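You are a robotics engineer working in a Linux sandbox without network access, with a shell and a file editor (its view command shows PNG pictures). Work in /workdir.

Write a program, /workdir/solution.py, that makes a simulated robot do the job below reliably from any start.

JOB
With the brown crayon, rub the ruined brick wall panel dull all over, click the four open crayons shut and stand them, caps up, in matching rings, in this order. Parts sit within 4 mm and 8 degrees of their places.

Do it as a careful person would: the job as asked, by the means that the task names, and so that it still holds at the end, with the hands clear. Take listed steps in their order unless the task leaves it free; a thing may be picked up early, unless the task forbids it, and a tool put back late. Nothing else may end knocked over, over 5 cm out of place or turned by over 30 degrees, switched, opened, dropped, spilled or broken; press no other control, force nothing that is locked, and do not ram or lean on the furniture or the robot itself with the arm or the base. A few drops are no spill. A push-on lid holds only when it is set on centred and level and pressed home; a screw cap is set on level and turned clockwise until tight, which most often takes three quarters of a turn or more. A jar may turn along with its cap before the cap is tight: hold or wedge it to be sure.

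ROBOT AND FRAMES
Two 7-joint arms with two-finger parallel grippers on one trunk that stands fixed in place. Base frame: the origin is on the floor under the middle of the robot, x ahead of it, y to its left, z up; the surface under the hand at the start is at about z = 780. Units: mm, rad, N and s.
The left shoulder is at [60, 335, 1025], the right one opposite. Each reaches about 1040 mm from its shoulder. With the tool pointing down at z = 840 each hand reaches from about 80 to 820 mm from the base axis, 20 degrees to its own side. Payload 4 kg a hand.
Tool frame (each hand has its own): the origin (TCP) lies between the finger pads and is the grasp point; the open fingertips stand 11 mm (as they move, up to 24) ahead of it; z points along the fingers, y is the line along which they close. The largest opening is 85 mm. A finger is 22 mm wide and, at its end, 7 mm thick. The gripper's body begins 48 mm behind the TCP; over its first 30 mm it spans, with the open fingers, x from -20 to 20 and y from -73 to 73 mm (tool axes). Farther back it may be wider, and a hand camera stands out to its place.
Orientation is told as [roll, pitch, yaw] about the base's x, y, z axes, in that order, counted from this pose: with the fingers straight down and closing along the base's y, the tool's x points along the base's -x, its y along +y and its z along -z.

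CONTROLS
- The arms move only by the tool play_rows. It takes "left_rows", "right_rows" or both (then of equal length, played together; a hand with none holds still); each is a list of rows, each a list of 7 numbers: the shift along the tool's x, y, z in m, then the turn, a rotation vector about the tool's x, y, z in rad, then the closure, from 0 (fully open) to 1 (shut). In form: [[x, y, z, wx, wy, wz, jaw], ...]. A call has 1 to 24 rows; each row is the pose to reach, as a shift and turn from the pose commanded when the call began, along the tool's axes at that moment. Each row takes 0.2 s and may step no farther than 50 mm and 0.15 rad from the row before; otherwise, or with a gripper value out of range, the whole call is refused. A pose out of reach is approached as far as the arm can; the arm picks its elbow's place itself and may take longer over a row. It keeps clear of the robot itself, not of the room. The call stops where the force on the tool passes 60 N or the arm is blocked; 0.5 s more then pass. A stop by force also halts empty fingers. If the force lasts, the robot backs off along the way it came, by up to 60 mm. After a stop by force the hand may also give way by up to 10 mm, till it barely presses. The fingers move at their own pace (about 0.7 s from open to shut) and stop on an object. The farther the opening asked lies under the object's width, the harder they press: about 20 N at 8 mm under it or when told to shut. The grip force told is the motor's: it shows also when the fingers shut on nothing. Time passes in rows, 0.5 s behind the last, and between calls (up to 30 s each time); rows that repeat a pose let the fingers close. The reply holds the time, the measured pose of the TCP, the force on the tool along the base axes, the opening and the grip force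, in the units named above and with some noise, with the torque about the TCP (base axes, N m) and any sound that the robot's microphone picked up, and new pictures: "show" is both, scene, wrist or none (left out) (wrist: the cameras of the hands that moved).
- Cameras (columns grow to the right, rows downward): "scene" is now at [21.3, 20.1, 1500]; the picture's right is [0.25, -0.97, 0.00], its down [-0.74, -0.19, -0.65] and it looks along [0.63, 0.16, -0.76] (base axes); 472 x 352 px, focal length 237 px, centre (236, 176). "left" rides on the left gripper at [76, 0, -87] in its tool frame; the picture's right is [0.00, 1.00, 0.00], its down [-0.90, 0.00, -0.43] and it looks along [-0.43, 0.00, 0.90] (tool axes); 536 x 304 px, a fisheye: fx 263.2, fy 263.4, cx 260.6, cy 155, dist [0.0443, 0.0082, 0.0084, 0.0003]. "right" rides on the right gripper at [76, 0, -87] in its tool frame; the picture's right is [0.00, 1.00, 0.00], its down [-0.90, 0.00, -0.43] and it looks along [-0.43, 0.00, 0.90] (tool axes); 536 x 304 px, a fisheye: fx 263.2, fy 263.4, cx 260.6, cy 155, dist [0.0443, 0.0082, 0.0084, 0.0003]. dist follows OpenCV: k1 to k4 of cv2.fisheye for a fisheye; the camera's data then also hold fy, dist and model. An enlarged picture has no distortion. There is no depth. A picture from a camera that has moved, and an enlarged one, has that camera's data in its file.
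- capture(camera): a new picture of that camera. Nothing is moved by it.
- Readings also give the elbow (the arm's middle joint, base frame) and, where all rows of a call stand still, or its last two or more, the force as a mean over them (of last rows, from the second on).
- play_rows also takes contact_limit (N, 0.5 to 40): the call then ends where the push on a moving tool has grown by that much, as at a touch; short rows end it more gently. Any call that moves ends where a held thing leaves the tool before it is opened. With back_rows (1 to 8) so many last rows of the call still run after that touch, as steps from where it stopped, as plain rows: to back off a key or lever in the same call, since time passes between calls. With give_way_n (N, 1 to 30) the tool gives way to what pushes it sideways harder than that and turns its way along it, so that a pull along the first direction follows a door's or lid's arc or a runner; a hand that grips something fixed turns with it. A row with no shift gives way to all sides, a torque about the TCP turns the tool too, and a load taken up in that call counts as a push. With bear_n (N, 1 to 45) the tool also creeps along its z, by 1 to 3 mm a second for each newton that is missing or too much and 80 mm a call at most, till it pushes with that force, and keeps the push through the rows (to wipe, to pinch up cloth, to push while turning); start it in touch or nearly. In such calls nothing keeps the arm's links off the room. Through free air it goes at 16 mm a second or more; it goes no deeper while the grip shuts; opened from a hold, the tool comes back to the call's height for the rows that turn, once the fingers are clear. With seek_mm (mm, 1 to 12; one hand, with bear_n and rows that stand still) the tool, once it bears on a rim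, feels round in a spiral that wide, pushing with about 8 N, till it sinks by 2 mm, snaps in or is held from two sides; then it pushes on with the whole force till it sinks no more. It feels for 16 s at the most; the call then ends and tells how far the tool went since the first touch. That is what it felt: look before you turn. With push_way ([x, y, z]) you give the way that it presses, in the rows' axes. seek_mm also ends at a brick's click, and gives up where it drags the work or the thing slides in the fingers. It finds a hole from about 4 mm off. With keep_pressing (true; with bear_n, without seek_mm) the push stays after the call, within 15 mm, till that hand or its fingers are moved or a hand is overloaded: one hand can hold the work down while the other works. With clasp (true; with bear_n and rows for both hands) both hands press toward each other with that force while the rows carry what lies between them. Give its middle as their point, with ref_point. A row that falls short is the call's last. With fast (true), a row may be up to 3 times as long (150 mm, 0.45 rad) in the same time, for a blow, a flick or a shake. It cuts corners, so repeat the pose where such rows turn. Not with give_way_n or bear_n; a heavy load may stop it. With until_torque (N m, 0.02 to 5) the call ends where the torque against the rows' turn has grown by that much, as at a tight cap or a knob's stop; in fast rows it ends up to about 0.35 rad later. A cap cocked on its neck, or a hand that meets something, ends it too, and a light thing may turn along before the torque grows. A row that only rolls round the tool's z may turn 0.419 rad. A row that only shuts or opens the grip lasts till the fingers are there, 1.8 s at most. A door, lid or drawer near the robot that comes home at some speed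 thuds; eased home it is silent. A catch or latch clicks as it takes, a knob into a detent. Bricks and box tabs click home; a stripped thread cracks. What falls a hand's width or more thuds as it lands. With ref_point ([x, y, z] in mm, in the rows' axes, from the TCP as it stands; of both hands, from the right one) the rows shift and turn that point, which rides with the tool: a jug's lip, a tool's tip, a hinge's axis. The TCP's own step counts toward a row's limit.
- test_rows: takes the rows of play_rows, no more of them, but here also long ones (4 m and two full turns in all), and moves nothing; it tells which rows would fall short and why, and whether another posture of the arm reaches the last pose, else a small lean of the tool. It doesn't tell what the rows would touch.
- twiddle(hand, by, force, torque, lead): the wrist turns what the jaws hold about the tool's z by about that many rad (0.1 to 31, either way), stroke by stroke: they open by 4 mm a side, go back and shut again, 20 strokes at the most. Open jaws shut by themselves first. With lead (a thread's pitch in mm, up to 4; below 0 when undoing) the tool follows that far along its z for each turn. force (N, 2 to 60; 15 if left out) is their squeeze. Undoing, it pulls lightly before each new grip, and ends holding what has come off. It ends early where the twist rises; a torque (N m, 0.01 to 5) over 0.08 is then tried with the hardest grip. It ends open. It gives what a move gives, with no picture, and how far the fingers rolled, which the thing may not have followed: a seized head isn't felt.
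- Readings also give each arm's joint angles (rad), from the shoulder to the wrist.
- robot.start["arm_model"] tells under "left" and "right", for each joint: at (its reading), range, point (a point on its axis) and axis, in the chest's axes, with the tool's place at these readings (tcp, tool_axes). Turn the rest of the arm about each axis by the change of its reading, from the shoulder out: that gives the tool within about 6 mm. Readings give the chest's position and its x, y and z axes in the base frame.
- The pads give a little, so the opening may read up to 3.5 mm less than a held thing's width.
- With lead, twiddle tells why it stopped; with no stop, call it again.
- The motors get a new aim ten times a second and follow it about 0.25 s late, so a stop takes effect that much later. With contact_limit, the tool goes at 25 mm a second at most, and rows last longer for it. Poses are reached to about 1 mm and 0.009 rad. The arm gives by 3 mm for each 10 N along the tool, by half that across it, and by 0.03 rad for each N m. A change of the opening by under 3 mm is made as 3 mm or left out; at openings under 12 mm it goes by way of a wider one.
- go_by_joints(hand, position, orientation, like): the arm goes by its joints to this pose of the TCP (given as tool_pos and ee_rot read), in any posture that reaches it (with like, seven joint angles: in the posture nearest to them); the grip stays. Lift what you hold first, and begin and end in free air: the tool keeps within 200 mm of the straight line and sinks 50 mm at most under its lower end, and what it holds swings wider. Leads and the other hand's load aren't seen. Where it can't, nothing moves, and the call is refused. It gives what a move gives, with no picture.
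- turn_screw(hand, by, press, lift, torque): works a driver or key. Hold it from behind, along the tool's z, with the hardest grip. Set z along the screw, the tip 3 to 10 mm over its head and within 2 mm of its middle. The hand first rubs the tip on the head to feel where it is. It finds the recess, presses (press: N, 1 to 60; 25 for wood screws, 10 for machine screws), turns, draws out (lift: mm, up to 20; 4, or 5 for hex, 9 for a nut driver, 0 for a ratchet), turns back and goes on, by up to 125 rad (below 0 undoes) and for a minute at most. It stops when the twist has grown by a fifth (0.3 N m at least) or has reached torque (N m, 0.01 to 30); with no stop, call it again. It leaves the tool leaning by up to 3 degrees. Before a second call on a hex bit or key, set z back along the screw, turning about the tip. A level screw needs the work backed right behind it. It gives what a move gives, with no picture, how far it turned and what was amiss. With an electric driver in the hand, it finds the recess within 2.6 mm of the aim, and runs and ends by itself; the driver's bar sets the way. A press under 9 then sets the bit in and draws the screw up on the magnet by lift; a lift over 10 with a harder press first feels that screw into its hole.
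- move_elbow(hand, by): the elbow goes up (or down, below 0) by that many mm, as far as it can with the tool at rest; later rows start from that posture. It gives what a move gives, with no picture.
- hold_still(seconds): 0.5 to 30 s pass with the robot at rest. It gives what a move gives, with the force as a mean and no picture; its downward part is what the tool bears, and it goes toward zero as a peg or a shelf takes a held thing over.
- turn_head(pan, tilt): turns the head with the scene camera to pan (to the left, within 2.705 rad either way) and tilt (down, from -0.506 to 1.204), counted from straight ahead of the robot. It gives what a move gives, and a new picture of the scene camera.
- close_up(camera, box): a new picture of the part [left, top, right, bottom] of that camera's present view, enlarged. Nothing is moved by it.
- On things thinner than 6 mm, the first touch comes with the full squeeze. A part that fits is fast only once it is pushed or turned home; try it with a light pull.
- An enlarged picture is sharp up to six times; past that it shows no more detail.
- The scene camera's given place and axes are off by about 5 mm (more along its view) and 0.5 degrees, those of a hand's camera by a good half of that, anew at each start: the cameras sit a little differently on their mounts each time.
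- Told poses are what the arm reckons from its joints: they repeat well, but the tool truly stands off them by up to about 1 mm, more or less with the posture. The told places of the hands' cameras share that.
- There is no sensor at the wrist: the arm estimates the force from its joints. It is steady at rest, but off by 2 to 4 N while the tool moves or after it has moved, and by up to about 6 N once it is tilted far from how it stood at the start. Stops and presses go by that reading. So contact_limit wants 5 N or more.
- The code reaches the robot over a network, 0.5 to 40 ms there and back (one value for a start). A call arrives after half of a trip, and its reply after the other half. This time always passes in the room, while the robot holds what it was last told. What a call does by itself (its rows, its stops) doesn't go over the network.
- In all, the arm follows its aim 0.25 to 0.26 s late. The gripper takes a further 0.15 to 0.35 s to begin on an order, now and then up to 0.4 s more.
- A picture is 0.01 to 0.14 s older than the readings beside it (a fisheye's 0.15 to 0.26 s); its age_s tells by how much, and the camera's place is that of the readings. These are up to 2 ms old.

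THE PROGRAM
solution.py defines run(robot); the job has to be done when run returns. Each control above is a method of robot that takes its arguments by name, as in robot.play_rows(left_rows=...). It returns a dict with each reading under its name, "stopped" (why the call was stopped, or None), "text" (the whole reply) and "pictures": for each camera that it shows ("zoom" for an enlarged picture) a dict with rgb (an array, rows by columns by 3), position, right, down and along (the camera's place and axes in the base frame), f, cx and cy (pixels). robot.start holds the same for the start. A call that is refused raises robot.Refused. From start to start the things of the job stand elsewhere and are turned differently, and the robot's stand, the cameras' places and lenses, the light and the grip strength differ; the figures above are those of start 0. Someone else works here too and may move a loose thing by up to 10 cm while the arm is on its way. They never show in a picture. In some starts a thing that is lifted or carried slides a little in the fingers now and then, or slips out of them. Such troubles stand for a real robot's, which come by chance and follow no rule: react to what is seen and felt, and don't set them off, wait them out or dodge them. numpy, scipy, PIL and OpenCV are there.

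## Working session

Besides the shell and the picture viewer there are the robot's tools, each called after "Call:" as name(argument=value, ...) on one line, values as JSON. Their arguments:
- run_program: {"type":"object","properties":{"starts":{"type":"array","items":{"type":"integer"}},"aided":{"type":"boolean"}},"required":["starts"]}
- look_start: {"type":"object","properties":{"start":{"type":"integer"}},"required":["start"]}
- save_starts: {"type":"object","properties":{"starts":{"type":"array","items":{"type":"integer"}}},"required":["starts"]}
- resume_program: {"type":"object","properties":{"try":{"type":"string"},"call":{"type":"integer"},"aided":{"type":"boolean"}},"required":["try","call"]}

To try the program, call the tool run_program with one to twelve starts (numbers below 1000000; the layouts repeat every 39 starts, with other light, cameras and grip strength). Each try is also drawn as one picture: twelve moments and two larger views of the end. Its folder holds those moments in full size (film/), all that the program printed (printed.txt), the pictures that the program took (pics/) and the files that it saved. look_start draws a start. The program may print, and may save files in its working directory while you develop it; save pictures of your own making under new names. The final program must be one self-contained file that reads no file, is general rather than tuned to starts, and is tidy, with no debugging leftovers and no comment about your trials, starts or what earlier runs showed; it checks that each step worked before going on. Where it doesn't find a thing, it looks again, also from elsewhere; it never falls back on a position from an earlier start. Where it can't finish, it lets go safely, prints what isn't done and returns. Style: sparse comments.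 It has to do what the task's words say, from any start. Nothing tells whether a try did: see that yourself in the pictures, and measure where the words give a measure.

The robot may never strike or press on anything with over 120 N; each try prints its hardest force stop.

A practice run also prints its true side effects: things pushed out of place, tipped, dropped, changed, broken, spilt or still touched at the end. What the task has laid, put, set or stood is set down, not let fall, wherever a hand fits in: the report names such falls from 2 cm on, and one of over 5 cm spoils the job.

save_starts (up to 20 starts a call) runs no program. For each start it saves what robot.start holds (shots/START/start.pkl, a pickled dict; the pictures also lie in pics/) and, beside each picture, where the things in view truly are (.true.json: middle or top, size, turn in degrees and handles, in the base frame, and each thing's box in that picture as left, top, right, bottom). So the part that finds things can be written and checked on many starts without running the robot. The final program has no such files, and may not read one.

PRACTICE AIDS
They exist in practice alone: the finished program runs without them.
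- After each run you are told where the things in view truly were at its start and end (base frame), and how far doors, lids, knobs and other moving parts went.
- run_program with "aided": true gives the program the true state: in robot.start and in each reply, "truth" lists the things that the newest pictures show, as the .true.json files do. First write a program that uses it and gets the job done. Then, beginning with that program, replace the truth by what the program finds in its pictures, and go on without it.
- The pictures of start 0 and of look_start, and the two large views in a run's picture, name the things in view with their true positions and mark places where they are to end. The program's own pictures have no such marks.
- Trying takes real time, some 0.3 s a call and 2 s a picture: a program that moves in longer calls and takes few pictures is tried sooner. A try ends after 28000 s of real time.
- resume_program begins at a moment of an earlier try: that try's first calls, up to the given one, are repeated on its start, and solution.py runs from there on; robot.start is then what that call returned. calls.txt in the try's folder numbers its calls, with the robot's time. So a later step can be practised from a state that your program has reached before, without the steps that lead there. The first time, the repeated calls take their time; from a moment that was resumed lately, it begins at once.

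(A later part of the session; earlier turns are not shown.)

```bash
cd /workdir && cat src/e_job.py
```

```text
# ---------------------------------------------------------------- the job

@dataclass
class Grip:
    """Take a rod at its place s, with that end (1: tip, -1: knob) ahead and the hand slanted or rolled."""
    s: float
    slant: float = 0.0
    ahead: int = 1
    roll: float = 0.0

    def pose(self, rod, hand):
        outward = bearing(rod.centre - hand.shoulder)
        if rod.upright:
            axis = np.array([0.64, 0.0, 0.768])
            held = replace(rod, centre=14.0 * UP + 8.2 * axis, axis=axis)
            return held.hand_pose(0.0, rod.centre, rod.axis, level(outward + hand.side * (1.2 + self.roll)))
        sin, cos = math.sin(self.slant), math.cos(self.slant)
        lowest = np.array([-11.0 if self.slant else 0.0, 0.0, FINGERTIP])
        axis = self.ahead * np.array([cos, 0.0, sin])
        held = replace(rod, centre=lowest + 6.0 * np.array([sin, 0.0, -cos]) - self.s * axis, axis=axis)
        across = np.cross(UP, rod.axis)
        across *= np.sign(across @ level(outward))
        return held.hand_pose(0.0, rod.centre, rod.axis, math.tan(self.roll) * across - UP)


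RUBBING_GRIP = Grip(17.0, math.radians(45))
CAPPING_GRIP = Grip(8.0)
CAP_GRIP = Grip(-8.0)
STANDING_GRIP = Grip(14.0, math.radians(45), -1)
MOVING_GRIPS = [Grip(0.0, 0.0, ahead, roll) for roll in (0.0, 0.1, 0.17, 0.24, 0.32, 0.42) for ahead in (1, -1)]
MEETING = np.array([370.0, -70.0, 835.0])
LOOKOUTS = ((590, 150), (670, 200), (590, 20), (500, 130), (400, 110), (560, 320), (330, 260))
SIZES = {'panel': 115, 'stand': 80, 'crayon': 95, 'cap': 45}
SURE, LIKELY = 0.6, 0.42
RUBBING_FORCE = 4.5


def around(point, reach):
    return point[0] - reach, point[0] + reach, point[1] - reach, point[1] + reach


def cross_of(point, reach):
    return point + reach * np.array([X, -X, Y, -Y])


class Job:
    def __init__(self, robot):
        self.robot, self.readings = robot, robot.start
        self.left, self.right = self.hands = Hand(self, 'left'), Hand(self, 'right')
        self.places, self.doubted = {}, set()
        self.table_views, self.blocked, self.mistakes = [], [], []
        self.strokes = {hand: 0 for hand in self.hands}
        self.rubbed, self.shut, self.stood = set(), set(), set()
        self.clicked = self.unsettled = False

    def call(self, control, **arguments):
        try:
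            reply = getattr(self.robot, control)(**arguments)
        except self.robot.Refused as refusal:
            raise Trouble(f'{control} was refused: {refusal}') from None
        if 'left_tool_pos' in reply:
            self.readings = reply
        for sound in re.findall('snap|click|pop', str(reply.get('heard'))):
            self.clicked = sound != 'pop'
        return reply

    def other(self, hand):
        return self.left if hand is self.right else self.right

    def rods(self):
        return [thing for thing in self.places.values() if isinstance(thing, Rod)]

    def lose(self, rod):
        self.places[rod.name] = replace(rod, centre=flat(rod.centre) + MAT * UP, axis=level(bearing(rod.axis)))
        self.doubted.add(rod.name)

    def check_holds(self):
        for hand in self.hands:
            if hand.held and hand.gap < 9:
                rod, hand.held = hand.rod, None
                self.lose(rod)
                raise Trouble(f'the {rod.name} slipped out of the fingers')

    def obstacles(self, target=None):
        """Upright cylinders (place, radius, top) around the things."""
        found = [(point, RADIUS, point[2] + (0.0 if rod.upright else RADIUS))
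                 for rod in self.rods() if rod is not target for point in rod.points(7)]
        stand = self.places.get('stand')
        if stand:
            found += [(ring, 34.0, STAND_TOP) for ring in stand.rings.values()]
            found += [(stand.rings[colour], RADIUS, STAND_TOP + 100) for colour in self.stood]
        return found

    # ------------------------------------------------------------ finding things

    def find(self, name, view, area):
        """Candidates for the thing in this view, the best first, each with its score."""
        if name in ('panel', 'stand'):
            found = (find_panel if name == 'panel' else find_stand)(view, area)
        else:
            colour, part = name.split()
            kinds = ['cap'] if part == 'cap' else ['shut', 'open'] if colour in self.shut else ['open']
            found = [(score, rod) for kind in kinds
                     for score, rod in find_rods(view, area, colour, kind, self.places.get('panel')) if not self.taken(rod)]
        wrong = [point for mistaken, point in self.mistakes if mistaken == name]
        return sorted((t for t in found if t[0] > SURE or all(apart(t[1].centre, point) > 15 for point in wrong)),
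                      key=lambda t: -t[0])

    def taken(self, rod):
        """Whether that place is filled by the stand or, for a cap, by its crayon."""
        stand, crayon = self.places.get('stand'), self.places.get(rod.colour + ' crayon')
        if stand and apart(rod.centre[:2], stand.centre[:2]) < 55:
            return True
        return rod.kind == 'cap' and crayon and crayon.name not in self.doubted and rod.distance(crayon) < 8

    def look_down(self, hand, x, y):
        self.other(hand).rest()
        p = np.array([x, y, 1070.0])
        R = pointing_down(hand.side * max(0.0, hand.side * bearing(p - hand.shoulder) + 0.3))
        hand.jaw = 0.0
        hand.travel(p, R)
        hand.move(hand.pos)
        return hand.view()

    def judge(self, name, hand, point):
        """The best candidate in an enlarged view of that place."""
        size = SIZES[name.split()[-1]]
        return next(iter(self.find(name, hand.view(cross_of(point, size), 0), around(point, size))), (0.0, None))

    def spot(self, name, hand, wide):
        """Take candidates from a wide view and judge each in an enlarged one. Returns the best."""
        hint = self.places.get(name) or self.places.get('panel')
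        found = [(score - (0.001 * max(0.0, apart(thing.centre, hint.centre) - 220) if hint else 0), thing.centre)
                 for score, thing in self.find(name, wide, BENCH)]
        tried, best = [], (0.0, None)
        for score, point in sorted(found, key=lambda t: -t[0]):
            steep = angle_between(wide.eye - point, UP) < 0.72
            if score > 0.3 and steep and len(tried) < 3 and best[0] < SURE and all(apart(point, p) > 30 for p in tried):
                tried.append(point)
                best = max(best, self.judge(name, hand, point), key=lambda t: t[0])
        return best

    def note(self, name, thing):
        self.places[name] = thing
        self.doubted.discard(name)
        if isinstance(thing, Rod) and thing.kind == 'open' and thing.colour in self.shut:
            self.shut.remove(thing.colour)

    def unknown(self, names):
        return [name for name in names if name not in self.places or name in self.doubted]

    def search(self, names):
        """Look from one high viewpoint after another until these things are found."""
        lookouts = [(hand, x, y * hand.side) for x, y in LOOKOUTS for hand in self.hands if not hand.held]
        if names[0] in self.places:
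            lookouts.sort(key=lambda t: apart(t[1:], self.places[names[0]].centre[:2]))
        best = dict.fromkeys(names, (0.0, None))
        for count, (hand, x, y) in enumerate(lookouts, 1):
            if not self.unknown(names):
                return
            wide = self.look_down(hand, x, y)
            for name in self.unknown(names):
                best[name] = score, thing = max(best[name], self.spot(name, hand, wide), key=lambda t: t[0])
                if score > (SURE if count < len(lookouts) else LIKELY):
                    self.note(name, thing)

    def where(self, name):
        self.search([name])
        if self.unknown([name]):
            raise Trouble(f'the {name} is not to be seen')
        return self.places[name]

    def look_again(self, hand, name):
        """A near look at a thing from where the hand is. Tells whether it has kept its place."""
        old = self.places[name]
        score, new = self.judge(name, hand, old.centre)
        if score > LIKELY and apart(new.centre, old.centre) < 12:
            self.note(name, new)
            return not isinstance(new, Rod) or (new.axis @ old.axis > 0.96 and new.kind == old.kind)
        self.mistakes.append((name, old.centre))
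        if score < SURE:
            score, new = self.spot(name, hand, hand.view())
        if score > SURE:
            self.note(name, new)
        else:
            self.doubted.add(name)
        return False

    def survey(self):
        for hand in self.hands:
            self.other(hand).rest()
            hand.calibrate()
            view = self.look_down(hand, 400, 110 * hand.side)
            hand.gains = white_gains(view)
            self.table_views.append(view)
        self.search(['stand', 'panel'] + [f'{colour} {part}' for part in ('crayon', 'cap') for colour in COLOURS])
        self.where('stand')

    # ------------------------------------------------------------ taking and laying down

    def over(self, hand, rod, grip):
        """Where to look at the rod from before taking it; a standing cap shows best from above."""
        R = grip.pose(rod, hand)[1]
        return hand.hover(rod.points().mean(0), pointing_down(yaw_and_lean(R)[0]) if rod.upright else R)

    def first_grip(self, hand, rod, grips):
        def poses(grip):
            p, R = grip.pose(rod, hand)
            return [self.over(hand, rod, grip), (p, R), (p - 6 * UP, R)]

        self.other(hand).rest()
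        return hand.choose(grips, poses, 30, rod)

    def take(self, hand, name, grips):
        """Pick the thing up with the first of these grips that is in reach; False if none is."""
        for _ in range(4):
            rod = self.where(name)
            grip = self.first_grip(hand, rod, grips)
            if not grip:
                return False
            hand.jaw = 0.0
            hand.travel(*self.over(hand, rod, grip))
            hand.move(hand.pos)
            if self.look_again(hand, name):
                self.close_on(hand, self.places[name], grip)
                return True
        raise Trouble(f'the {name} does not lie still')

    def close_on(self, hand, rod, grip):
        p, R = grip.pose(rod, hand)
        back = -30 * R[:, 2] if rod.upright else 20 * UP
        hand.set_gap(36 if rod.upright else 30)
        if rod.upright:
            hand.move(p + back + 35 * UP, R)
        hand.move(p + back, R)
        hand.settle(p + back, R, 1.0)
        if rod.upright:
            hand.feel(p, R)
        else:
            hand.feel(p - 9 * UP, R)
            if grip.roll:
                hand.set_gap(20)
                hand.feel(p - 9 * UP, R)
            hand.move(hand.pos + 1.0 * UP)
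        if apart(hand.pos, p) < 10:
            hand.set_gap(0)
        if not 11 < hand.gap < 18:
            self.mistakes.append((rod.name, rod.centre))
            hand.set_gap(max(hand.gap, 30))
            hand.move(hand.pos + 2 * back)
            raise Trouble(f'the fingers did not get round the {rod.name}')
        p, R = hand.pose
        held = rod.carried(R.T, -R.T @ p)
        hand.held = replace(held, centre=held.centre * [1, 0, 1], axis=unit(held.axis * [1, 0, 1]))
        del self.places[rod.name]
        hand.move(p + 25 * UP, step=12.0)

    def free_place(self, rod, wish, axis):
        """The nearest place to wish on bare table, with room for the fingers."""
        along, across = np.meshgrid(np.arange(rod.span[0] - 12, rod.span[1] + 13, 4), np.arange(-28, 29, 4))
        patch = along.reshape(-1, 1) * axis + across.reshape(-1, 1) * np.cross(UP, axis)
        grid = itertools.product(range(330, 431, 10), range(-300, 371, 10))
        for x, y in sorted(grid, key=lambda t: math.hypot(2 * (t[0] - wish[0]), t[1] - wish[1])):
            place = replace(rod, centre=np.array([x, y, TABLE + RADIUS]), axis=axis)
            if (all(place.distance(other) > 44 for other in self.rods() + self.blocked)
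                    and any(view.bare(patch + [x, y, TABLE]) for view in self.table_views)):
                return place
        raise Trouble('there is no free place on the table')

    def lay(self, hand, wish, heading):
        """Lay what the hand holds on the table near wish, its axis along heading or as near to it as can be."""
        self.other(hand).rest()
        for change in (0.0, 0.6, -0.6, 1.3, -1.3, math.pi):
            place = self.free_place(hand.held, wish, level(heading + change))
            p, R = hand.held.hand_pose(0.0, place.centre, place.axis, -UP)
            if hand.reaches((p + 28 * UP, R), (p - 8 * UP, R)):
                break
        hand.travel(p + 28 * UP, R)
        hand.inspect()
        p, R = hand.held.hand_pose(0.0, place.centre, place.axis, -UP)
        p[2] = max(p[2], TABLE + FINGERTIP * -R[2, 2] + 11 * abs(R[2, 0]))
        hand.move(p + 12 * UP, R)
        touch = hand.feel(p - 14 * UP, R)
        if not touch['stopped'] or hand.pos[2] > p[2] + 9:
            self.blocked.append(place)
            hand.move(p + 30 * UP)
            raise Trouble(f'the {place.name} did not come to lie on the table')
        hand.move(hand.pos + 0.8 * UP)
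        self.places[place.name], hand.held = place, None
        hand.set_gap(20)
        hand.set_gap(34)
        hand.move(hand.pos + 45 * UP)

    def grips_like(self, grip, rod):
        return [replace(grip, roll=roll) for roll in ((0.0, -0.4, 0.4, -0.85) if rod.upright else (0.0,))]

    def bring_within_reach(self, hand, name, grip):
        """If the hand cannot take the thing like that, have either hand lay it in front of the robot."""
        rod = self.where(name)
        if self.first_grip(hand, rod, self.grips_like(grip, rod)):
            return
        for helper in sorted(self.hands, key=lambda h: apart(h.shoulder, rod.centre)):
            if not helper.held and self.take(helper, name, MOVING_GRIPS):
                self.lay(helper, (370, 50 if hand is self.left else -130), math.pi * (grip.ahead > 0))
                return
        raise Trouble(f'the {name} is out of reach')

    def fetch(self, hand, name, grip):
        for _ in range(3):
            self.bring_within_reach(hand, name, grip)
            if self.take(hand, name, self.grips_like(grip, self.places[name])):
                return
        raise Trouble(f'the {name} is out of reach')

    # ------------------------------------------------------------ rubbing

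    def hold_panel(self, hand):
        """Press the shut fingers on this hand's end of the panel."""
        def pose(option):
            v, heading, lean = option
            panel = self.places['panel']
            fingers = math.sin(lean) * level(panel.angle - math.pi / 2 - hand.side * heading) - math.cos(lean) * UP
            R = frame(np.cross(np.cross(fingers, UP), fingers), fingers)
            return panel.at(hand.side * (panel.half[0] - 12), v) - R @ [-11, 0, FINGERTIP], R

        for _ in range(5):
            panel = self.where('panel')
            self.other(hand).rest()
            hand.jaw = 0.0
            options = list(itertools.product((0.0, -30.0, 30.0), (1.35, 1.05, 0.75, 1.65), (0.8, 0.65)))
            option = hand.choose(options, lambda option: [hand.hover(panel.centre, pose(option)[1], 250), pose(option)], 0)
            if not option:
                raise Trouble('there is no room to hold the panel')
            hand.travel(*hand.hover(panel.centre, pose(option)[1], 250))
            hand.move(hand.pos)
            if not self.look_again(hand, 'panel'):
                continue
            p, R = pose(option)
            hand.set_gap(0)
            hand.travel(p + 14 * UP, R)
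            if hand.feel(p - 10 * UP, R)['stopped'] and abs(hand.pos[2] - p[2]) < 4.5:
                hand.bear([hand.pose] * 5, 15.0, keep_pressing=True)
                if self.panel_stays(hand):
                    return
            hand.lift(45)
        raise Trouble('the panel could not be held down')

    def panel_stays(self, holder):
        old = self.places['panel']
        score, new = fit_panel(holder.view(), old)
        if score > 0.35:
            self.places['panel'] = new
        return score > 0.35 and apart(new.centre, old.centre) < 8

    def lanes(self, hand, skew):
        """Zigzag strokes over this hand's half of the panel, as (u, v) points: away from the robot and back."""
        length, width = (half - 4.5 for half in self.places['panel'].half)
        us = np.linspace(length, -4.0, 8)
        rise = math.tan(skew) * (us - us.mean())
        vs = np.linspace(-1, 1, 33) * (width + abs(rise[0]))
        vs = np.r_[vs, vs[::-1], vs[0]]
        return [list(zip(hand.side * us[::way], np.clip(np.linspace(a, b, 8) + rise[::way], -width, width)))
                for a, b, way in zip(vs, vs[1:], itertools.cycle((1, -1)))]

    def rub(self, hand):
        """Rub along the line on which the fingers close: across it the crayon would turn between the pads."""
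        def pose(u, v, skew, lift=0.0):
            panel = self.places['panel']
            fingers = level(panel.angle - math.pi / 2 - hand.side * skew)
            return hand.held.hand_pose(hand.held.span[1], panel.at(u, v) + lift * UP, -UP, fingers)

        holder = self.other(hand)
        self.fetch(hand, 'brown crayon', RUBBING_GRIP)
        self.hold_panel(holder)
        length, width = self.places['panel'].half
        corners = list(itertools.product((hand.side * length, 0.0), (-width, width)))
        skew = hand.choose((0.3, 0.45, 0.6, 0.15, 0.8), lambda skew: [pose(*corner, skew) for corner in corners])
        if not skew:
            raise Trouble('the panel is out of reach')
        lanes = self.lanes(hand, skew)
        hand.travel(*pose(*lanes[self.strokes[hand]][0], skew, 28))
        while self.strokes[hand] < len(lanes):
            batch = lanes[self.strokes[hand]:self.strokes[hand] + 22]
            self.check_wax(hand)
            hand.move(*pose(*batch[0][0], skew, 6))
            if not hand.feel(*pose(*batch[0][0], skew, -24))['stopped']:
                raise Trouble('the crayon did not meet the panel')
            done = 0
            for k in range(0, len(batch), 2):
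                height = hand.pos[2]
                path = [pose(u, v, skew) for lane in batch[k:k + 2] for u, v in lane]
                hand.bear([(flat(p) + height * UP, R) for p, R in path], RUBBING_FORCE)
                if abs(hand.pos[2] - height) > 4:
                    raise Trouble('the crayon gave way on the panel')
                done += 2
            hand.lift(20)
            if not self.panel_stays(holder):
                raise Trouble('the panel has moved')
            self.strokes[hand] += done
        self.rubbed.add(hand)
        holder.lift(45)
        self.lay(hand, (370, 50), math.pi)

    def check_wax(self, hand):
        """The picture of this grip is dark: it shows a slip, but is no better a measure than the grip itself."""
        score, seen = fit_held(hand.held, *hand.pose, [hand.view(hand.rod.points(), 22)])
        if score > 0.5 and apart(seen.points()[1], hand.held.points()[1]) > 7:
            hand.held = seen
            raise Trouble('the brown crayon has shifted in the fingers')

    # ------------------------------------------------------------ capping

    def meeting_pose(self, hand, distance):
        """Crayon and cap face each other along y, their ends that far from the meeting point."""
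        roll = math.radians(50 if hand is self.left else -20)
        return hand.held.hand_pose(hand.held.span[1], MEETING + hand.side * distance * Y, -hand.side * Y,
                                   -UP * math.cos(roll) - X * math.sin(roll))

    def inspect_both(self, search):
        crayon, cap = self.left.rod, self.right.rod
        points = np.vstack([crayon.at(np.array([15.0, crayon.span[1]])), cap.at(np.array([0.0, CAP_HALF]))])
        views = [hand.view(points, 22 if search else 12) for hand in self.hands]
        if not (self.left.inspect(views, search) and self.right.inspect(views[::-1], search)):
            raise Trouble('crayon and cap are not seen as they should be in the fingers')

    def cap_pose(self, s):
        """The right hand's pose that has the cap's mouth at place s of the crayon."""
        crayon = self.left.rod
        return self.right.held.hand_pose(CAP_HALF, crayon.at(s), -crayon.axis, self.right.rot[:, 2])

    def mouth(self):
        crayon = self.left.rod
        return (self.right.rod.at(CAP_HALF) - crayon.centre) @ crayon.axis

    def cap(self, colour):
        left, right = self.hands
        self.bring_within_reach(left, colour + ' crayon', CAPPING_GRIP)
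        self.fetch(right, colour + ' cap', CAP_GRIP)
        self.fetch(left, colour + ' crayon', CAPPING_GRIP)
        tip = left.held.span[1]
        left.travel(*self.meeting_pose(left, 0))
        right.travel(*self.meeting_pose(right, 70))
        right.move(*self.meeting_pose(right, 30))
        self.inspect_both(True)
        if (PAD_MIDDLE - left.held.centre) @ left.held.axis > 20 or (PAD_MIDDLE - right.held.centre) @ right.held.axis > 8:
            raise Trouble('too little of the crayon or cap stands out of the fingers')
        left.move(*self.meeting_pose(left, 0))
        for _ in range(3):
            self.line_up(tip)
            if self.push_cap_home():
                break
            for _ in range(2):
                right.move(*self.cap_pose(tip + 10), 8.0)
        else:
            raise Trouble(f'the {colour} cap did not click')
        self.shut.add(colour)
        left.held, right.held = replace(left.held, kind='shut'), None
        right.set_gap(20)
        right.set_gap(34)
        right.move(right.pos - 50 * right.rot[:, 2] - 20 * Y)
        self.lay(left, (370, 240), math.pi / 4)

    def line_up(self, tip):
        """Bring the cap's mouth before the wax, until both cameras see it in line."""
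        for k in range(4):
            self.right.settle(*self.cap_pose(tip + 6))
            self.inspect_both(k == 0)
            if k and apart(self.right.pos, self.cap_pose(self.mouth())[0]) < 1.2:
                break
        self.right.settle(*self.cap_pose(tip + 3), 0.3)

    def push_cap_home(self):
        right, self.clicked = self.right, False
        for s in (46.0, SHOULDER - 2):
            if right.feel(*self.cap_pose(s), 6.0)['stopped']:
                break
        for limit in (13.0, 19.0):
            if not self.clicked and self.mouth() < SHOULDER + 9:
                right.feel(right.pos + 2.2 * limit * right.rod.axis, right.rot, limit)
        return self.clicked

    # ------------------------------------------------------------ standing

    def watch(self, ring):
        """Have the right hand look at the ring from the side, across the left hand's line of sight."""
        def pose(option):
            heading, lean = option
            return hand.hover(ring + 15 * UP, turn(lean * level(heading - math.pi / 2)) @ pointing_down(heading), 320)

        hand = self.right
        hand.jaw = 0.8
        option = hand.choose(list(itertools.product((1.2, 1.05, 0.45), (0.55, 0.4))), lambda option: [pose(option)])
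        if not option:
            raise Trouble('the stand is out of reach')
        hand.travel(*pose(option))
        hand.move(hand.pos)

    def see_ring(self, colour, views):
        rings = self.places['stand'].rings
        score, rings[colour] = fit_ring(views, rings[colour], colour)
        if score < 0.5:
            self.doubted.add('stand')
            raise Trouble(f'the {colour} ring is not where it was')
        return rings[colour]

    def stand_up(self, colour):
        def pose(lift, fingers):
            return hand.held.hand_pose(KNOB_END, ring + lift * UP, UP, fingers)

        hand = self.left
        ring = self.where('stand').rings[colour]
        self.fetch(hand, colour + ' crayon', STANDING_GRIP)
        if colour not in self.shut:
            raise Trouble(f'the {colour} crayon has lost its cap')
        ways = [level(a) for a in (0.1, 0.35, -0.15)]
        fingers = next((way for way in ways if hand.reaches(pose(25, way), pose(-45, way))), None)
        if fingers is None:
            raise Trouble('the stand is out of reach')
        self.watch(ring)
        ring = self.see_ring(colour, [self.right.view(cross_of(ring, 18), 14)])
        hand.travel(*pose(24, fingers))
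        for _ in range(3):
            for k in range(4):
                points = np.vstack([cross_of(ring, 18), hand.rod.at(np.array([KNOB_END, 10.0]))])
                views = [h.view(points, 14) for h in self.hands]
                ring = self.see_ring(colour, views)
                if not hand.inspect(views, k == 0):
                    raise Trouble(f'the {colour} crayon is not seen as it should be in the fingers')
                if k and apart(hand.pos[:2], pose(0, fingers)[0][:2]) < 2:
                    break
                hand.settle(*pose(14, fingers))
            hand.settle(*pose(3, fingers))
            hand.feel(*pose(-52, fingers))
            if hand.rod.at(KNOB_END)[2] < STAND_TOP - 30:
                break
            hand.move(*pose(20, fingers))
        else:
            raise Trouble(f'the {colour} crayon did not go into its ring')
        hand.move(hand.pos + 0.8 * UP)
        crayon, hand.held = hand.rod, None
        self.stood.add(colour)
        hand.set_gap(19)
        hand.set_gap(28)
        hand.move(hand.pos - 50 * hand.rot[:, 2] - 30 * fingers, step=12.0)
        if standing_likeness(self.right.view(crayon.at(np.array([-20.0, 75.0])), 20), crayon) < 0.3:
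            self.stood.remove(colour)
            self.lose(crayon)
            raise Trouble(f'the {colour} crayon does not stand in its ring')

    # ------------------------------------------------------------ the whole

    def let_go(self):
        """Back both hands off and lay down whatever they hold."""
        for hand in self.hands:
            hand.lift(35)
        for hand in self.hands:
            if hand.held:
                self.lay(hand, (370, 50 if hand is self.left else -130), math.pi)

    def to_do(self):
        """The steps that are left, in their order; the far rings are filled first."""
        stand = self.places.get('stand')
        far_first = sorted(COLOURS, key=lambda c: -stand.rings[c] @ level(0.1)) if stand else COLOURS
        return ([('finding the things', self.survey)] * (not stand)
                + [(f'rubbing the {h.name} half of the panel', partial(self.rub, h))
                   for h in (self.right, self.left) if h not in self.rubbed]
                + [(f'capping the {c} crayon', partial(self.cap, c)) for c in COLOURS if c not in self.shut]
                + [(f'standing the {c} crayon', partial(self.stand_up, c)) for c in far_first if c not in self.stood])

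    def try_to(self, step):
        try:
            if self.unsettled:
                self.let_go()
            self.unsettled = False
            for hand in self.hands:
                hand.unwind()
            step()
        except Trouble as trouble:
            self.unsettled = True
            print(f'Trouble: {trouble}.')

    def work(self):
        tries = Counter()
        while self.to_do():
            what, step = self.to_do()[0]
            tries[what, sum(self.strokes.values())] += 1
            if max(tries.values()) > 6:
                break
            self.try_to(step)
        for hand in self.hands * 2:
            self.try_to(hand.rest)
        left = [what for what, _ in self.to_do()]
        print('Not done: ' + ', '.join(left) + '.' if left else 'Done.')


def run(robot):
    Job(robot).work()
```

```bash
cd /workdir && cat src/b_vision.py src/c_things.py
```

```text
# ---------------------------------------------------------------- pictures

class View:
    """A picture together with its camera."""

    def __init__(self, picture, shift=0.0, gains=1.0):
        self.data = picture
        self.rgb = np.float32(np.asarray(picture['rgb']) / 255 * gains)
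        self.eye = np.asarray(picture['position'], float) + shift
        self.axes = np.array([picture[k] for k in ('right', 'down', 'along')], float)
        self.tints = {}

    def pixel(self, points):
        return project(self.data, (points - self.eye) @ self.axes.T)

    def sees(self, points, margin=2):
        uv = self.pixel(points)
        return np.all((uv >= margin) & (uv <= np.array(self.rgb.shape[1::-1]) - 1 - margin), -1)

    def sample(self, image, points):
        uv = self.pixel(points).astype(np.float32)
        count = uv[..., 0].size
        grid = np.resize(uv, (-(-count // 512), 512, 2))
        values = cv2.remap(image, grid, None, cv2.INTER_LINEAR)
        return values.reshape(-1, *image.shape[2:])[:count].reshape(uv.shape[:-1] + image.shape[2:])

    def tint(self, name):
        """How much each pixel is of that colour, from 0 to 1."""
        if not self.tints:
            hue, sat, val = cv2.split(cv2.cvtColor(cv2.GaussianBlur(self.rgb, (0, 0), 0.6), cv2.COLOR_RGB2HSV))
            hue = (hue + 180) % 360 - 180
            lit = ramp(val, 0.04, 0.10)
            window = 2 * int(30 * self.data['f'] / max(self.eye[2] - MAT, 150)) + 1
            ground_sat, ground_val = (cv2.medianBlur(np.uint8(255 * np.clip(c, 0, 1)), min(window, 201)) / 255
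                                      for c in (sat, val))
            dim = np.float32(ramp(val / np.where(ground_sat > 0.15, ground_val + 0.01, np.percentile(val, 97)), 0.78, 0.6))
            self.tints = {
                'red': ramp(hue, -15, -5) * ramp(hue, 22, 15) * ramp(sat, 0.50, 0.66) * lit,
                'yellow': ramp(hue, 34, 40) * ramp(hue, 64, 56) * ramp(sat, 0.46, 0.60) * ramp(val, 0.25, 0.4),
                'green': ramp(hue, 55, 65) * ramp(hue, 130, 110) * ramp(sat, 0.25, 0.42) * lit,
                'brown': ramp(hue, 15, 22) * ramp(hue, 56, 47) * ramp(sat, 0.16, 0.28) * dim * lit,
                'white': ramp(sat, 0.30, 0.18) * ramp(val, 0.32, 0.5),
                'brick': ramp(hue, -15, -5) * ramp(hue, 33, 26) * ramp(sat, 0.15, 0.28) * lit,
                'warm': ramp(hue, -15, -5) * ramp(hue, 62, 52) * ramp(sat, 0.09, 0.24) * lit,
                'dark': ramp(val, 0.5, 0.35) * ramp(sat, 0.4, 0.25),
                'light': np.log(val + 0.04),
                'pale': np.log(val * (1 - sat) + 0.04),
            }
        return self.tints[name]

    def shade(self, name, points):
        return self.sample(self.tint(name), points)

    def spots(self, name, z, size, area, count):
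        """The places at height z, within area, where most of that colour gathers."""
        grid = level_grid(area, z, size / 6)
        mass = cv2.GaussianBlur(self.shade(name, grid), (0, 0), 2)
        return [grid[k] for k in peaks(mass - 0.7 * cv2.GaussianBlur(mass, (0, 0), 7), count)]

    def floor(self, point):
        """Height of what a thing at that point lies on: the dark mat or the table."""
        ring = flat(point) + MAT * UP + np.array([25 * level(a) for a in np.arange(0, 6.28, 0.1)])
        ring = ring[self.sees(ring)]
        return MAT if len(ring) and self.shade('dark', ring).mean() > 0.25 else TABLE

    def bare(self, points):
        """Whether nothing but even, light table shows at these points."""
        colours = self.sample(self.rgb, points)
        usual = np.median(colours, axis=0)
        return self.sees(points).all() and usual[0] > 0.35 and np.abs(colours - usual).max() < 0.2


def level_grid(area, z, step):
    x, y = np.meshgrid(np.arange(area[0], area[1], step), np.arange(area[2], area[3], step))
    return np.stack([x, y, np.full(x.shape, z)], -1)


def peaks(values, count):
    found = map(tuple, np.argwhere((values == cv2.dilate(values, np.ones((7, 7)))) & (values > 0.12)))
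    return sorted(found, key=lambda k: -values[k])[:count]


def white_gains(view):
    """Gains that make the grid lines of the mat grey."""
    light = view.rgb.max(2)
    ground = cv2.morphologyEx(light, cv2.MORPH_OPEN, np.ones((9, 9)))
    lines = view.rgb[(ground < 0.35) & (light > ground + 0.15) & (light < 0.95)]
    if len(lines) < 300:
        return 1.0
    return 1 / np.clip(np.median(lines / lines.mean(1, keepdims=True), 0), 0.85, 1.15)


def project(camera, points):
    """Pixels of points given in the camera's axes."""
    x, y, z = np.moveaxis(points, -1, 0)
    if camera.get('model') == 'fisheye':
        r = np.maximum(np.hypot(x, y), 1e-9)
        t = np.arctan2(r, z)
        scale = t * np.polyval([*camera['dist'][::-1], 1], t * t) / r
    else:
        scale = 1 / np.maximum(z, 1.0)
    return np.stack([camera['cx'] + camera['f'] * x * scale,
                     camera['cy'] + camera.get('fy', camera['f']) * y * scale], -1)


def climb(score, x, steps, rounds=4):
    """Maximise score by coordinate steps that halve from round to round."""
    x, steps = np.array(x, float), np.array(steps, float)
    best = score(x)
    for _ in range(rounds):
        for _ in range(10):
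            trials = [x + sign * step for step in np.diag(steps) for sign in (1, -1)]
            scores = [score(t) for t in trials]
            if max(scores) <= best:
                break
            best, x = max(scores), trials[int(np.argmax(scores))]
        steps /= 2
    return best, x


def fit_edges(views, outline, spread, reaches, feature=lambda view: view.rgb):
    """Fit a model's outline to the edges in the views.

    outline(x, view) gives points, outward normals and half-runs along the edge; x starts at zero and
    spread tells how far it may go. Returns x and the share of the outline that lies on an edge.
    """
    x = np.zeros(len(spread))
    for reach in reaches:
        offsets = np.linspace(-reach, reach, 41)
        found = []
        for view in views:
            points, normals, runs = outline(x, view)
            probes = (points[:, None, None] + offsets[:, None, None] * normals[:, None, None]
                      + np.linspace(-1, 1, 7)[:, None] * runs[:, None, None])
            profile = view.sample(feature(view), probes).mean(2).reshape(len(points), len(offsets), -1)
            rise = np.linalg.norm(profile[:, 4:] - profile[:, :-4], axis=-1) * (1 - 0.5 * (offsets[2:-2] / reach) ** 2)
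            rise = cv2.GaussianBlur(rise, (5, 1), 1)
            k = np.clip(rise.argmax(1), 1, rise.shape[1] - 2)
            before, peak, after = (rise[np.arange(len(k)), k + d] for d in (-1, 0, 1))
            bend = np.minimum(before - 2 * peak + after, -1e-6)
            offset = offsets[k + 2] + np.clip((before - after) / (2 * bend), -1, 1) * reach / 20
            weight = np.sqrt(ramp(np.ptp(profile, axis=1).max(1), 0.03, 0.2)) * view.sees(probes).all((1, 2))
            along = view.pixel(points + runs) - view.pixel(points - runs)
            across = along[:, ::-1] * [1, -1] / np.linalg.norm(along, axis=1, keepdims=True)
            per_mm = view.data['f'] / np.linalg.norm(points - view.eye, axis=1, keepdims=True)
            found.append((view, view.pixel(points + offset[:, None] * normals), across / per_mm, weight))

        def misses(x):
            return np.concatenate([((v.pixel(outline(x, v)[0]) - uv) * n).sum(1) for v, uv, n, _ in found])

        weights = np.concatenate([w for *_, w in found])

        def residuals(x):
            miss = misses(x) / (reach / 8)
            return np.r_[weights * np.sign(miss) * np.sqrt(np.log1p(miss ** 2)), x / spread]

        x = least_squares(residuals, x, x_scale=spread, max_nfev=15).x
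    return x, float(np.mean((np.abs(misses(x)) < reach / 3) * (weights > 0.4)))


def finger_shift(view, p, R, gap):
    """Where the hand's camera truly sits, in the tool's axes, from the outline of the open pads."""
    rows = []
    for side in (1, -1):
        face = side * gap / 2
        rows += [([9.2, face + side * d, 9.1], [0.84, 0, 0.54], [0, 0.6, 0]) for d in (1.5, 3, 4.5, 6)]
        rows += [([d, face, 9.8], [0, -side, 0], [1, 0, 0]) for d in (-6, -3, 0, 3, 6)]
        rows += [([-11, face, d], [0, -side, 0], [0, 0, 1]) for d in (3, 0, -3, -6, -9)]
    points, normals, runs = (np.array(column, float) @ R.T for column in zip(*rows))
    points += p

    def contrast(x):
        inner, outer = (view.sample(view.rgb, points - R @ x + d * normals).sum(1) for d in (-0.8, 0.8))
        return np.minimum(outer - inner, 0.6).mean()

    start = max(itertools.product(range(-6, 7), range(-4, 5), (-3, 0, 3)), key=lambda x: contrast(np.array(x)))
    x, share = fit_edges([view], lambda x, _: (points - R @ (start + x), normals, runs), [4.0] * 3, (2.0, 1.2))
    return start + x, share


# ---------------------------------------------------------------- crayons and caps

def facing(rod, eye):
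    """Unit vectors across the rod: toward the eye, and to the side as the eye sees it."""
    side = unit(np.cross(rod.axis, eye - rod.centre))
    return np.cross(side, rod.axis), side


def end_arc(rod, eye, s, way, radius, angles):
    near, side = facing(rod, eye)
    if way * rod.axis @ (eye - rod.at(s)) > 0:
        near = -near
    cos, sin = np.cos(angles)[:, None], np.sin(angles)[:, None]
    return rod.at(s) + radius * (cos * near + sin * side), cos * side - sin * near


def section_scores(view, rod, margin, hidden=(0, 0)):
    """For each section: how much more of its colour shows on it than beside it, apart from a hidden stretch."""
    near, side = facing(rod, view.eye)
    angles = np.linspace(-1.0, 1.0, 6)
    ring = np.cos(angles)[:, None] * near + np.sin(angles)[:, None] * side
    scores = []
    for a, b, radius, tint in rod.sections:
        s = np.linspace(a + 0.7, b - 0.7, 24)
        s = s[((s <= hidden[0]) | (s >= hidden[1])) & view.sees(rod.at(s))]
        if len(s) < 2:
            continue
        s = s[np.linspace(0, len(s) - 1, 12).astype(int)]
        flanks = [rod.at(s) + way * (radius + margin) * side for way in (1, -1)]
        for end, way, _ in rod.ends:
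            if rod.kind == 'cap' and not hidden[0] < end < hidden[1]:
                flanks += [end_arc(rod, view.eye, end + way * d * margin, way, radius, angles)[0] for d in (0.5, 1)]
        points = np.vstack([*(rod.at(s)[:, None] + radius * ring), *flanks])
        shade, light = view.shade(tint, points), view.shade('light', points)
        low, high = np.sort(light[:72])[[10, -11]]
        beside = (shade[72:] * ramp(light[72:] - high, 0.3, 0.1) * ramp(low - light[72:], 0.5, 0.2)).reshape(-1, 12).mean(1)
        scores.append((tint, shade[:72].mean() - (0.1 if tint == 'white' else 0.5) * (beside.mean() + beside.max())))
    return scores


def mark_scores(view, rod, width, hidden=(0, 0)):
    """For each mark in view: how much paler its white side is."""
    marks = np.array([mark for mark in rod.marks if not hidden[0] < mark[0] < hidden[1]]).reshape(-1, 3, 1)
    if not len(marks):
        return []
    near, side = facing(rod, view.eye)
    s = marks[:, 0] + marks[:, 1] * min(width, 2.2) * np.array([0.5, 1.0, -0.5, -1.0])
    fan = np.array([near, 0.92 * near + 0.4 * side, 0.92 * near - 0.4 * side])
    points = rod.at(s)[:, :, None] + marks[:, 2, None, None] * fan
    pale = view.shade('pale', points).mean(2)
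    return list(np.clip(pale @ [1, 1, -1, -1] / 1.2, -1, 1)[view.sees(points).all((1, 2))])


def likeness(view, rod, margin):
    if not view.sees(rod.points()).all():
        return 0.0
    scores = [score for _, score in section_scores(view, rod, margin)]
    marks = mark_scores(view, rod, margin + 0.5)
    if marks:
        scores.append(np.mean(marks))
    return (np.mean(scores) + min(scores)) / 2


def rod_outline(rod, eye, hidden=(0, 0)):
    """The rod's silhouette and the border of its white barrel, apart from a hidden stretch."""
    near, side = facing(rod, eye)
    s, radius = np.array([(s, r) for a, b, r, _ in rod.sections for s in np.arange(a + 3, b - 2, 2.5)
                          if not hidden[0] < s < hidden[1]]).reshape(-1, 2).T
    lean = (radius / (near @ (eye - rod.centre)))[:, None]
    parts = [(rod.at(s) + radius[:, None] * (way * side * np.sqrt(1 - lean ** 2) + lean * near),
              np.tile(way * side, (len(s), 1)), np.tile(1.2 * rod.axis, (len(s), 1))) for way in (1, -1)]
    arcs = [(s, way, radius - 0.8) for s, way, radius in rod.ends]
    arcs += [(s, 0, radius) for s, _, radius in rod.marks]
    for s, way, radius in arcs:
        if not hidden[0] < s < hidden[1]:
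            points, runs = end_arc(rod, eye, s, way, radius, np.linspace(-0.6, 0.6, 5))
            parts.append((points, np.tile(rod.axis, (5, 1)), 0.7 * runs))
    return [np.vstack(column) for column in zip(*parts)]


def fit_held(held, p, R, views, search=True):
    """Where a rod sits in the fingers of the hand at p, R; the first view is that hand's own."""
    def pinch(rod):
        return (PAD_MIDDLE - rod.centre) @ rod.axis

    def posed(rod, x):
        """x: slide, sink and tip between the pads, then shift and swing across them."""
        sink = np.cross(rod.axis, Y)
        axis = turn((x[2] * Y + x[4] * sink) / 50) @ rod.axis
        return replace(rod, axis=axis, centre=rod.at(pinch(rod)) + x[1] * sink + x[3] * Y + (x[0] - pinch(rod)) * axis)

    def behind(rod, clear):
        s = pinch(rod)
        return (-99, s + clear) if rod.axis[0] > 0 else (s - clear, 99)

    def hidden(rod, view):
        if view is views[0] and rod.kind != 'cap':
            return pinch(rod) - 12, pinch(rod) + 12
        return behind(rod, 9 if view is views[0] else 12)

    def score(x, rod, width):
        rod = posed(rod, x)
        seen = rod.carried(R, p)
        coloured = [value for view in views for tint, value in section_scores(view, seen, width, behind(rod, 12))
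                    if tint != 'white']
        marks = [value for view in views for value in mark_scores(view, seen, width, behind(rod, 12))]
        return np.mean([np.mean(values) for values in (coloured or [0.0], marks) if values])

    def biased(x, width):
        return score([*x, 0, 0], held, width) - 0.01 * np.linalg.norm(x * np.array([0.5, 1, 1] if stereo else [0.5, 3, 1.5]))

    stereo = len(views) > 1
    if search:
        held = replace(held, centre=held.centre * [1, 0, 1], axis=unit(held.axis * [1, 0, 1]))
        starts = itertools.product(range(-18, 19, 3), (-5, 0, 5) if stereo else (0,), range(-20, 21, 5))
        starts = sorted(starts, key=lambda x: -biased(x, 3.0))
        _, x = max((climb(lambda x: biased(x, 1.5), x, [1.5] * 3, 3) for x in starts[:3] + [(0, 0, 0)]),
                   key=lambda t: t[0])
        held = posed(held, [*x, 0, 0])
    x, _ = fit_edges(views, lambda x, v: rod_outline(posed(held, x).carried(R, p), v.eye, hidden(held, v)),
                     [2.0, 2.0, 2.0, 1.5, 1.0] if stereo else [2.0, 0.7, 1.0, 0.7, 0.7], (3.0, 2.0, 1.2),
                     lambda view: np.sqrt(view.rgb))
    return score(x, held, 1.5), posed(held, x)


def standing_likeness(view, crayon):
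    """How well the part of the crayon above the stand matches the view, near where it was let go."""
    def score(x):
        rod = replace(crayon, centre=crayon.centre + x)
        return np.mean([value for _, value in section_scores(view, rod, 2.0, (-99, -15))] or [0.0])

    return climb(score, [0, 0, 0], [2, 2, 2], 2)[0]


def groove_side(view, cap):
    """Above zero where the picture shows the groove by the end that the axis points to."""
    near, side = facing(cap, view.eye)
    angles = np.linspace(-1.0, 1.0, 15)
    ring = RADIUS * (np.cos(angles)[:, None] * near + np.sin(angles)[:, None] * side)
    depths = []
    for way in (1, -1):
        s = way * np.arange(12.0, 18.6, 0.125)
        light = np.log(view.sample(view.rgb, cap.at(s)[:, None] + ring).sum(-1) + 0.05)
        dip = np.minimum(light[:-16], light[16:]) - light[8:-8]
        depths.append(np.median(dip, axis=1).max())
    return depths[0] - depths[1]


def lying_places(view, area, model):
    """Places and headings at which the model's sections best match the picture, as seen from above."""
    grid = level_grid(area, MAT + RADIUS, 2.0)
    shades = {tint: view.shade(tint, grid) for *_, tint in model.sections}
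    patch = level_grid((-84, 85, -84, 85), 0.0, 2.0)
    headings = np.radians(np.arange(0, 180, 10) if model.kind == 'cap' else np.arange(0, 360, 4))
    matches = []
    for heading in headings:
        s, t = patch @ level(heading), np.abs(patch @ level(heading + math.pi / 2))
        scores = []
        for a, b, radius, tint in model.sections:
            beyond = np.abs(s - (a + b) / 2) - (b - a) / 2
            outside = np.maximum(beyond, t - radius)
            on, off = outside < -0.5, (outside > 1.5) & (outside < 6) & ((beyond < 0) | (model.kind == 'cap'))
            kernel = on / on.sum() - (0.2 if tint == 'white' else 1.5) * off / off.sum()
            scores.append(cv2.filter2D(shades[tint], -1, kernel, borderType=cv2.BORDER_CONSTANT))
        matches.append((np.mean(scores, 0) + np.min(scores, 0)) / 2)
    best, which = np.max(matches, 0), np.argmax(matches, 0)
    return [(grid[k], headings[which[k]]) for k in peaks(best, 7)]


def find_rods(view, area, colour, kind, panel=None):
    """Likely resting places of that crayon or cap within the area, each with its score."""
    def posed(spot, height, axis):
        z = (PANEL_TOP if panel and panel.holds(spot) else view.floor(spot)) + height
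        return Rod(colour, kind, spot + (view.eye - spot) * (z - spot[2]) / (view.eye[2] - spot[2]), axis)

    def nudged(rod, x):
        along = X if rod.upright else rod.axis
        return replace(rod, centre=rod.centre + x[0] * along + x[1] * np.cross(UP, along),
                       axis=turn(x[2] / rod.span[1] * UP) @ rod.axis)

    rods = [posed(spot, RADIUS, level(heading)) for spot, heading in lying_places(view, area, Rod(colour, kind, X, X))]
    if kind == 'cap':
        rods += [posed(spot, CAP_HALF, -UP) for spot in view.spots(colour, MAT + CAP_HALF, 15, area, 14)]
    found = []
    for rod in rods:
        def rough(x):
            return likeness(view, nudged(rod, x), 3.0)

        _, x = climb(rough, max(([s, 0, 0] for s in range(-10, 11, 2)), key=rough), [2] * 3, 2)
        score, x = climb(lambda x: sum(likeness(view, nudged(rod, x), m) for m in (0.7, 2)) / 2, x, [1] * 3, 3)
        rod = nudged(rod, x)
        if kind == 'cap' and not rod.upright:
            score -= max(barrel_beyond(view, rod, way) for way in (1, -1))
            if groove_side(view, rod) < 0:
                rod.axis = -rod.axis
        found.append((score, rod))
    return found


def barrel_beyond(view, cap, way):
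    """Above zero where a would-be cap runs on into a white barrel with a coloured far end."""
    white = view.shade('white', cap.at(way * np.linspace(28, 70, 15)) + RADIUS * UP).mean()
    far = view.shade(cap.colour, cap.at(way * np.linspace(75, 120, 15)) + RADIUS * UP).mean()
    return ramp(white, 0.5, 0.75) * ramp(far, 0.05, 0.2)


# ---------------------------------------------------------------- panel and stand

def panel_outline(panel, eye):
    """Silhouette of the panel: the foot of the sides that face the eye, else the edge of the top."""
    parts = []
    t = np.linspace(-0.85, 0.85, 14)
    for u, v in ((1, 0), (-1, 0), (0, 1), (0, -1)):
        points = panel.at(panel.half[0] * (u + t * abs(v)), panel.half[1] * (v + t * abs(u)))
        normal = panel.at(u, v) - panel.centre
        if normal @ (eye - points[0]) > 0:
            points[:, 2] = MAT
        parts.append((points, np.tile(normal, (len(t), 1)), np.tile(3 * np.cross(UP, normal), (len(t), 1))))
    return [np.vstack(column) for column in zip(*parts)]


def panel_likeness(view, panel, margin):
    u, v = np.meshgrid(*(np.linspace(-h + 3, h - 3, 13) for h in panel.half))
    points, normals, _ = panel_outline(panel, view.eye)
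    inner, outer = (view.shade('warm', points + d * normals).mean() for d in (-margin, margin))
    return min(1.0, view.shade('brick', panel.at(u, v)).mean() / 0.35) * (inner - outer)


def shifted(panel, x):
    return replace(panel, centre=panel.centre + [x[0], x[1], 0], angle=panel.angle + x[2] / 80)


def fit_panel(view, panel):
    panel = shifted(panel, climb(lambda x: panel_likeness(view, shifted(panel, x), 4), [0] * 3, [4] * 3, 2)[1])
    x, _ = fit_edges([view], lambda x, _: panel_outline(shifted(panel, x), view.eye), [5.0] * 3, (5, 3),
                     lambda v: v.tint('warm'))
    panel = shifted(panel, x)
    return panel_likeness(view, panel, 3), panel


def find_panel(view, area):
    found = []
    for spot in view.spots('brick', PANEL_TOP, 90, area, 3):
        start = Panel(spot, 0.0)
        _, x = max((climb(lambda x: panel_likeness(view, shifted(start, x), 12), [0, 0, 80 * angle], [12] * 3, 2)
                    for angle in np.radians(np.arange(0, 180, 20))), key=lambda t: t[0])
        score, panel = fit_panel(view, shifted(start, x))
        quarters = round(panel.angle / (math.pi / 2)) - 1
        half = PANEL_HALF[::-1] if quarters % 2 else PANEL_HALF
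        found.append((score, Panel(panel.centre, panel.angle - quarters * math.pi / 2, half)))
    return found


def ring_outline(centres, radius=RING_RADIUS):
    normals = np.array([level(a) for a in np.linspace(0, 2 * math.pi, 32, endpoint=False)] * len(centres))
    return np.repeat(centres, 32, 0) + radius * normals, normals, np.cross(UP, normals)


def ring_likeness(view, centre, colour):
    on, off = (ring_outline([centre], r)[0] for r in (13.5, 21.0))
    if colour != 'brown':
        return view.shade(colour, on).mean() - view.shade(colour, off).mean()
    dark, light = (view.sample(view.rgb, points).max(1) for points in (on, off))
    return ramp(dark / (light + 0.01), 0.9, 0.65).mean()


def find_stand(view, area):
    def corners(x):
        reach = RING_PITCH / math.sqrt(2)
        return np.array([[x[0], x[1], STAND_TOP] + reach * level(x[2] / 35 + k * math.pi / 2) for k in range(4)])

    def score(x, order):
        return np.mean([ring_likeness(view, centre, colour) for centre, colour in zip(corners(x), order)])

    trials = []
    for spot in view.spots('green', STAND_TOP, 45, area, 4):
        _, (gx, gy) = climb(lambda x: ring_likeness(view, [*x, STAND_TOP], 'green'), spot[:2], [6, 6], 3)
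        for angle in np.radians(np.arange(0, 360, 10)):
            x = [*([gx, gy] - RING_PITCH / math.sqrt(2) * level(angle)[:2]), 35 * angle]
            for rest in itertools.permutations(('brown', 'yellow', 'red')):
                trials.append((score(x, ('green', *rest)), x, ('green', *rest)))
    if not trials:
        return []
    _, x, order = max(trials, key=lambda t: t[0])
    _, x = climb(lambda x: score(x, order), x, [2, 2, 2], 2)
    x += fit_edges([view], lambda d, _: ring_outline(corners(x + d)), [4.0] * 3, (4, 2.5))[0]
    return [(score(x, order), Stand(corners(x).mean(0), dict(zip(order, corners(x)))))]


def fit_ring(views, centre, colour):
    """With two views the ring's height is left free in each, so that they count across their lines of sight."""
    def score(x):
        return np.mean([ring_likeness(view, centre + flat(x), colour) for view in views])

    def outline(d, view):
        return ring_outline([centre + flat(x) + flat(d) + d[2 + views.index(view)] * UP])

    _, x = climb(lambda x: score(x) - 0.004 * np.hypot(*x), [0, 0], [3, 3], 2)
    x = x + fit_edges(views, outline, [3.0, 3.0, 2.0, 2.0] if len(views) > 1 else [3.0, 3.0, 0.01], (4, 2.5))[0][:2]
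    return score(x), centre + flat(x)
```

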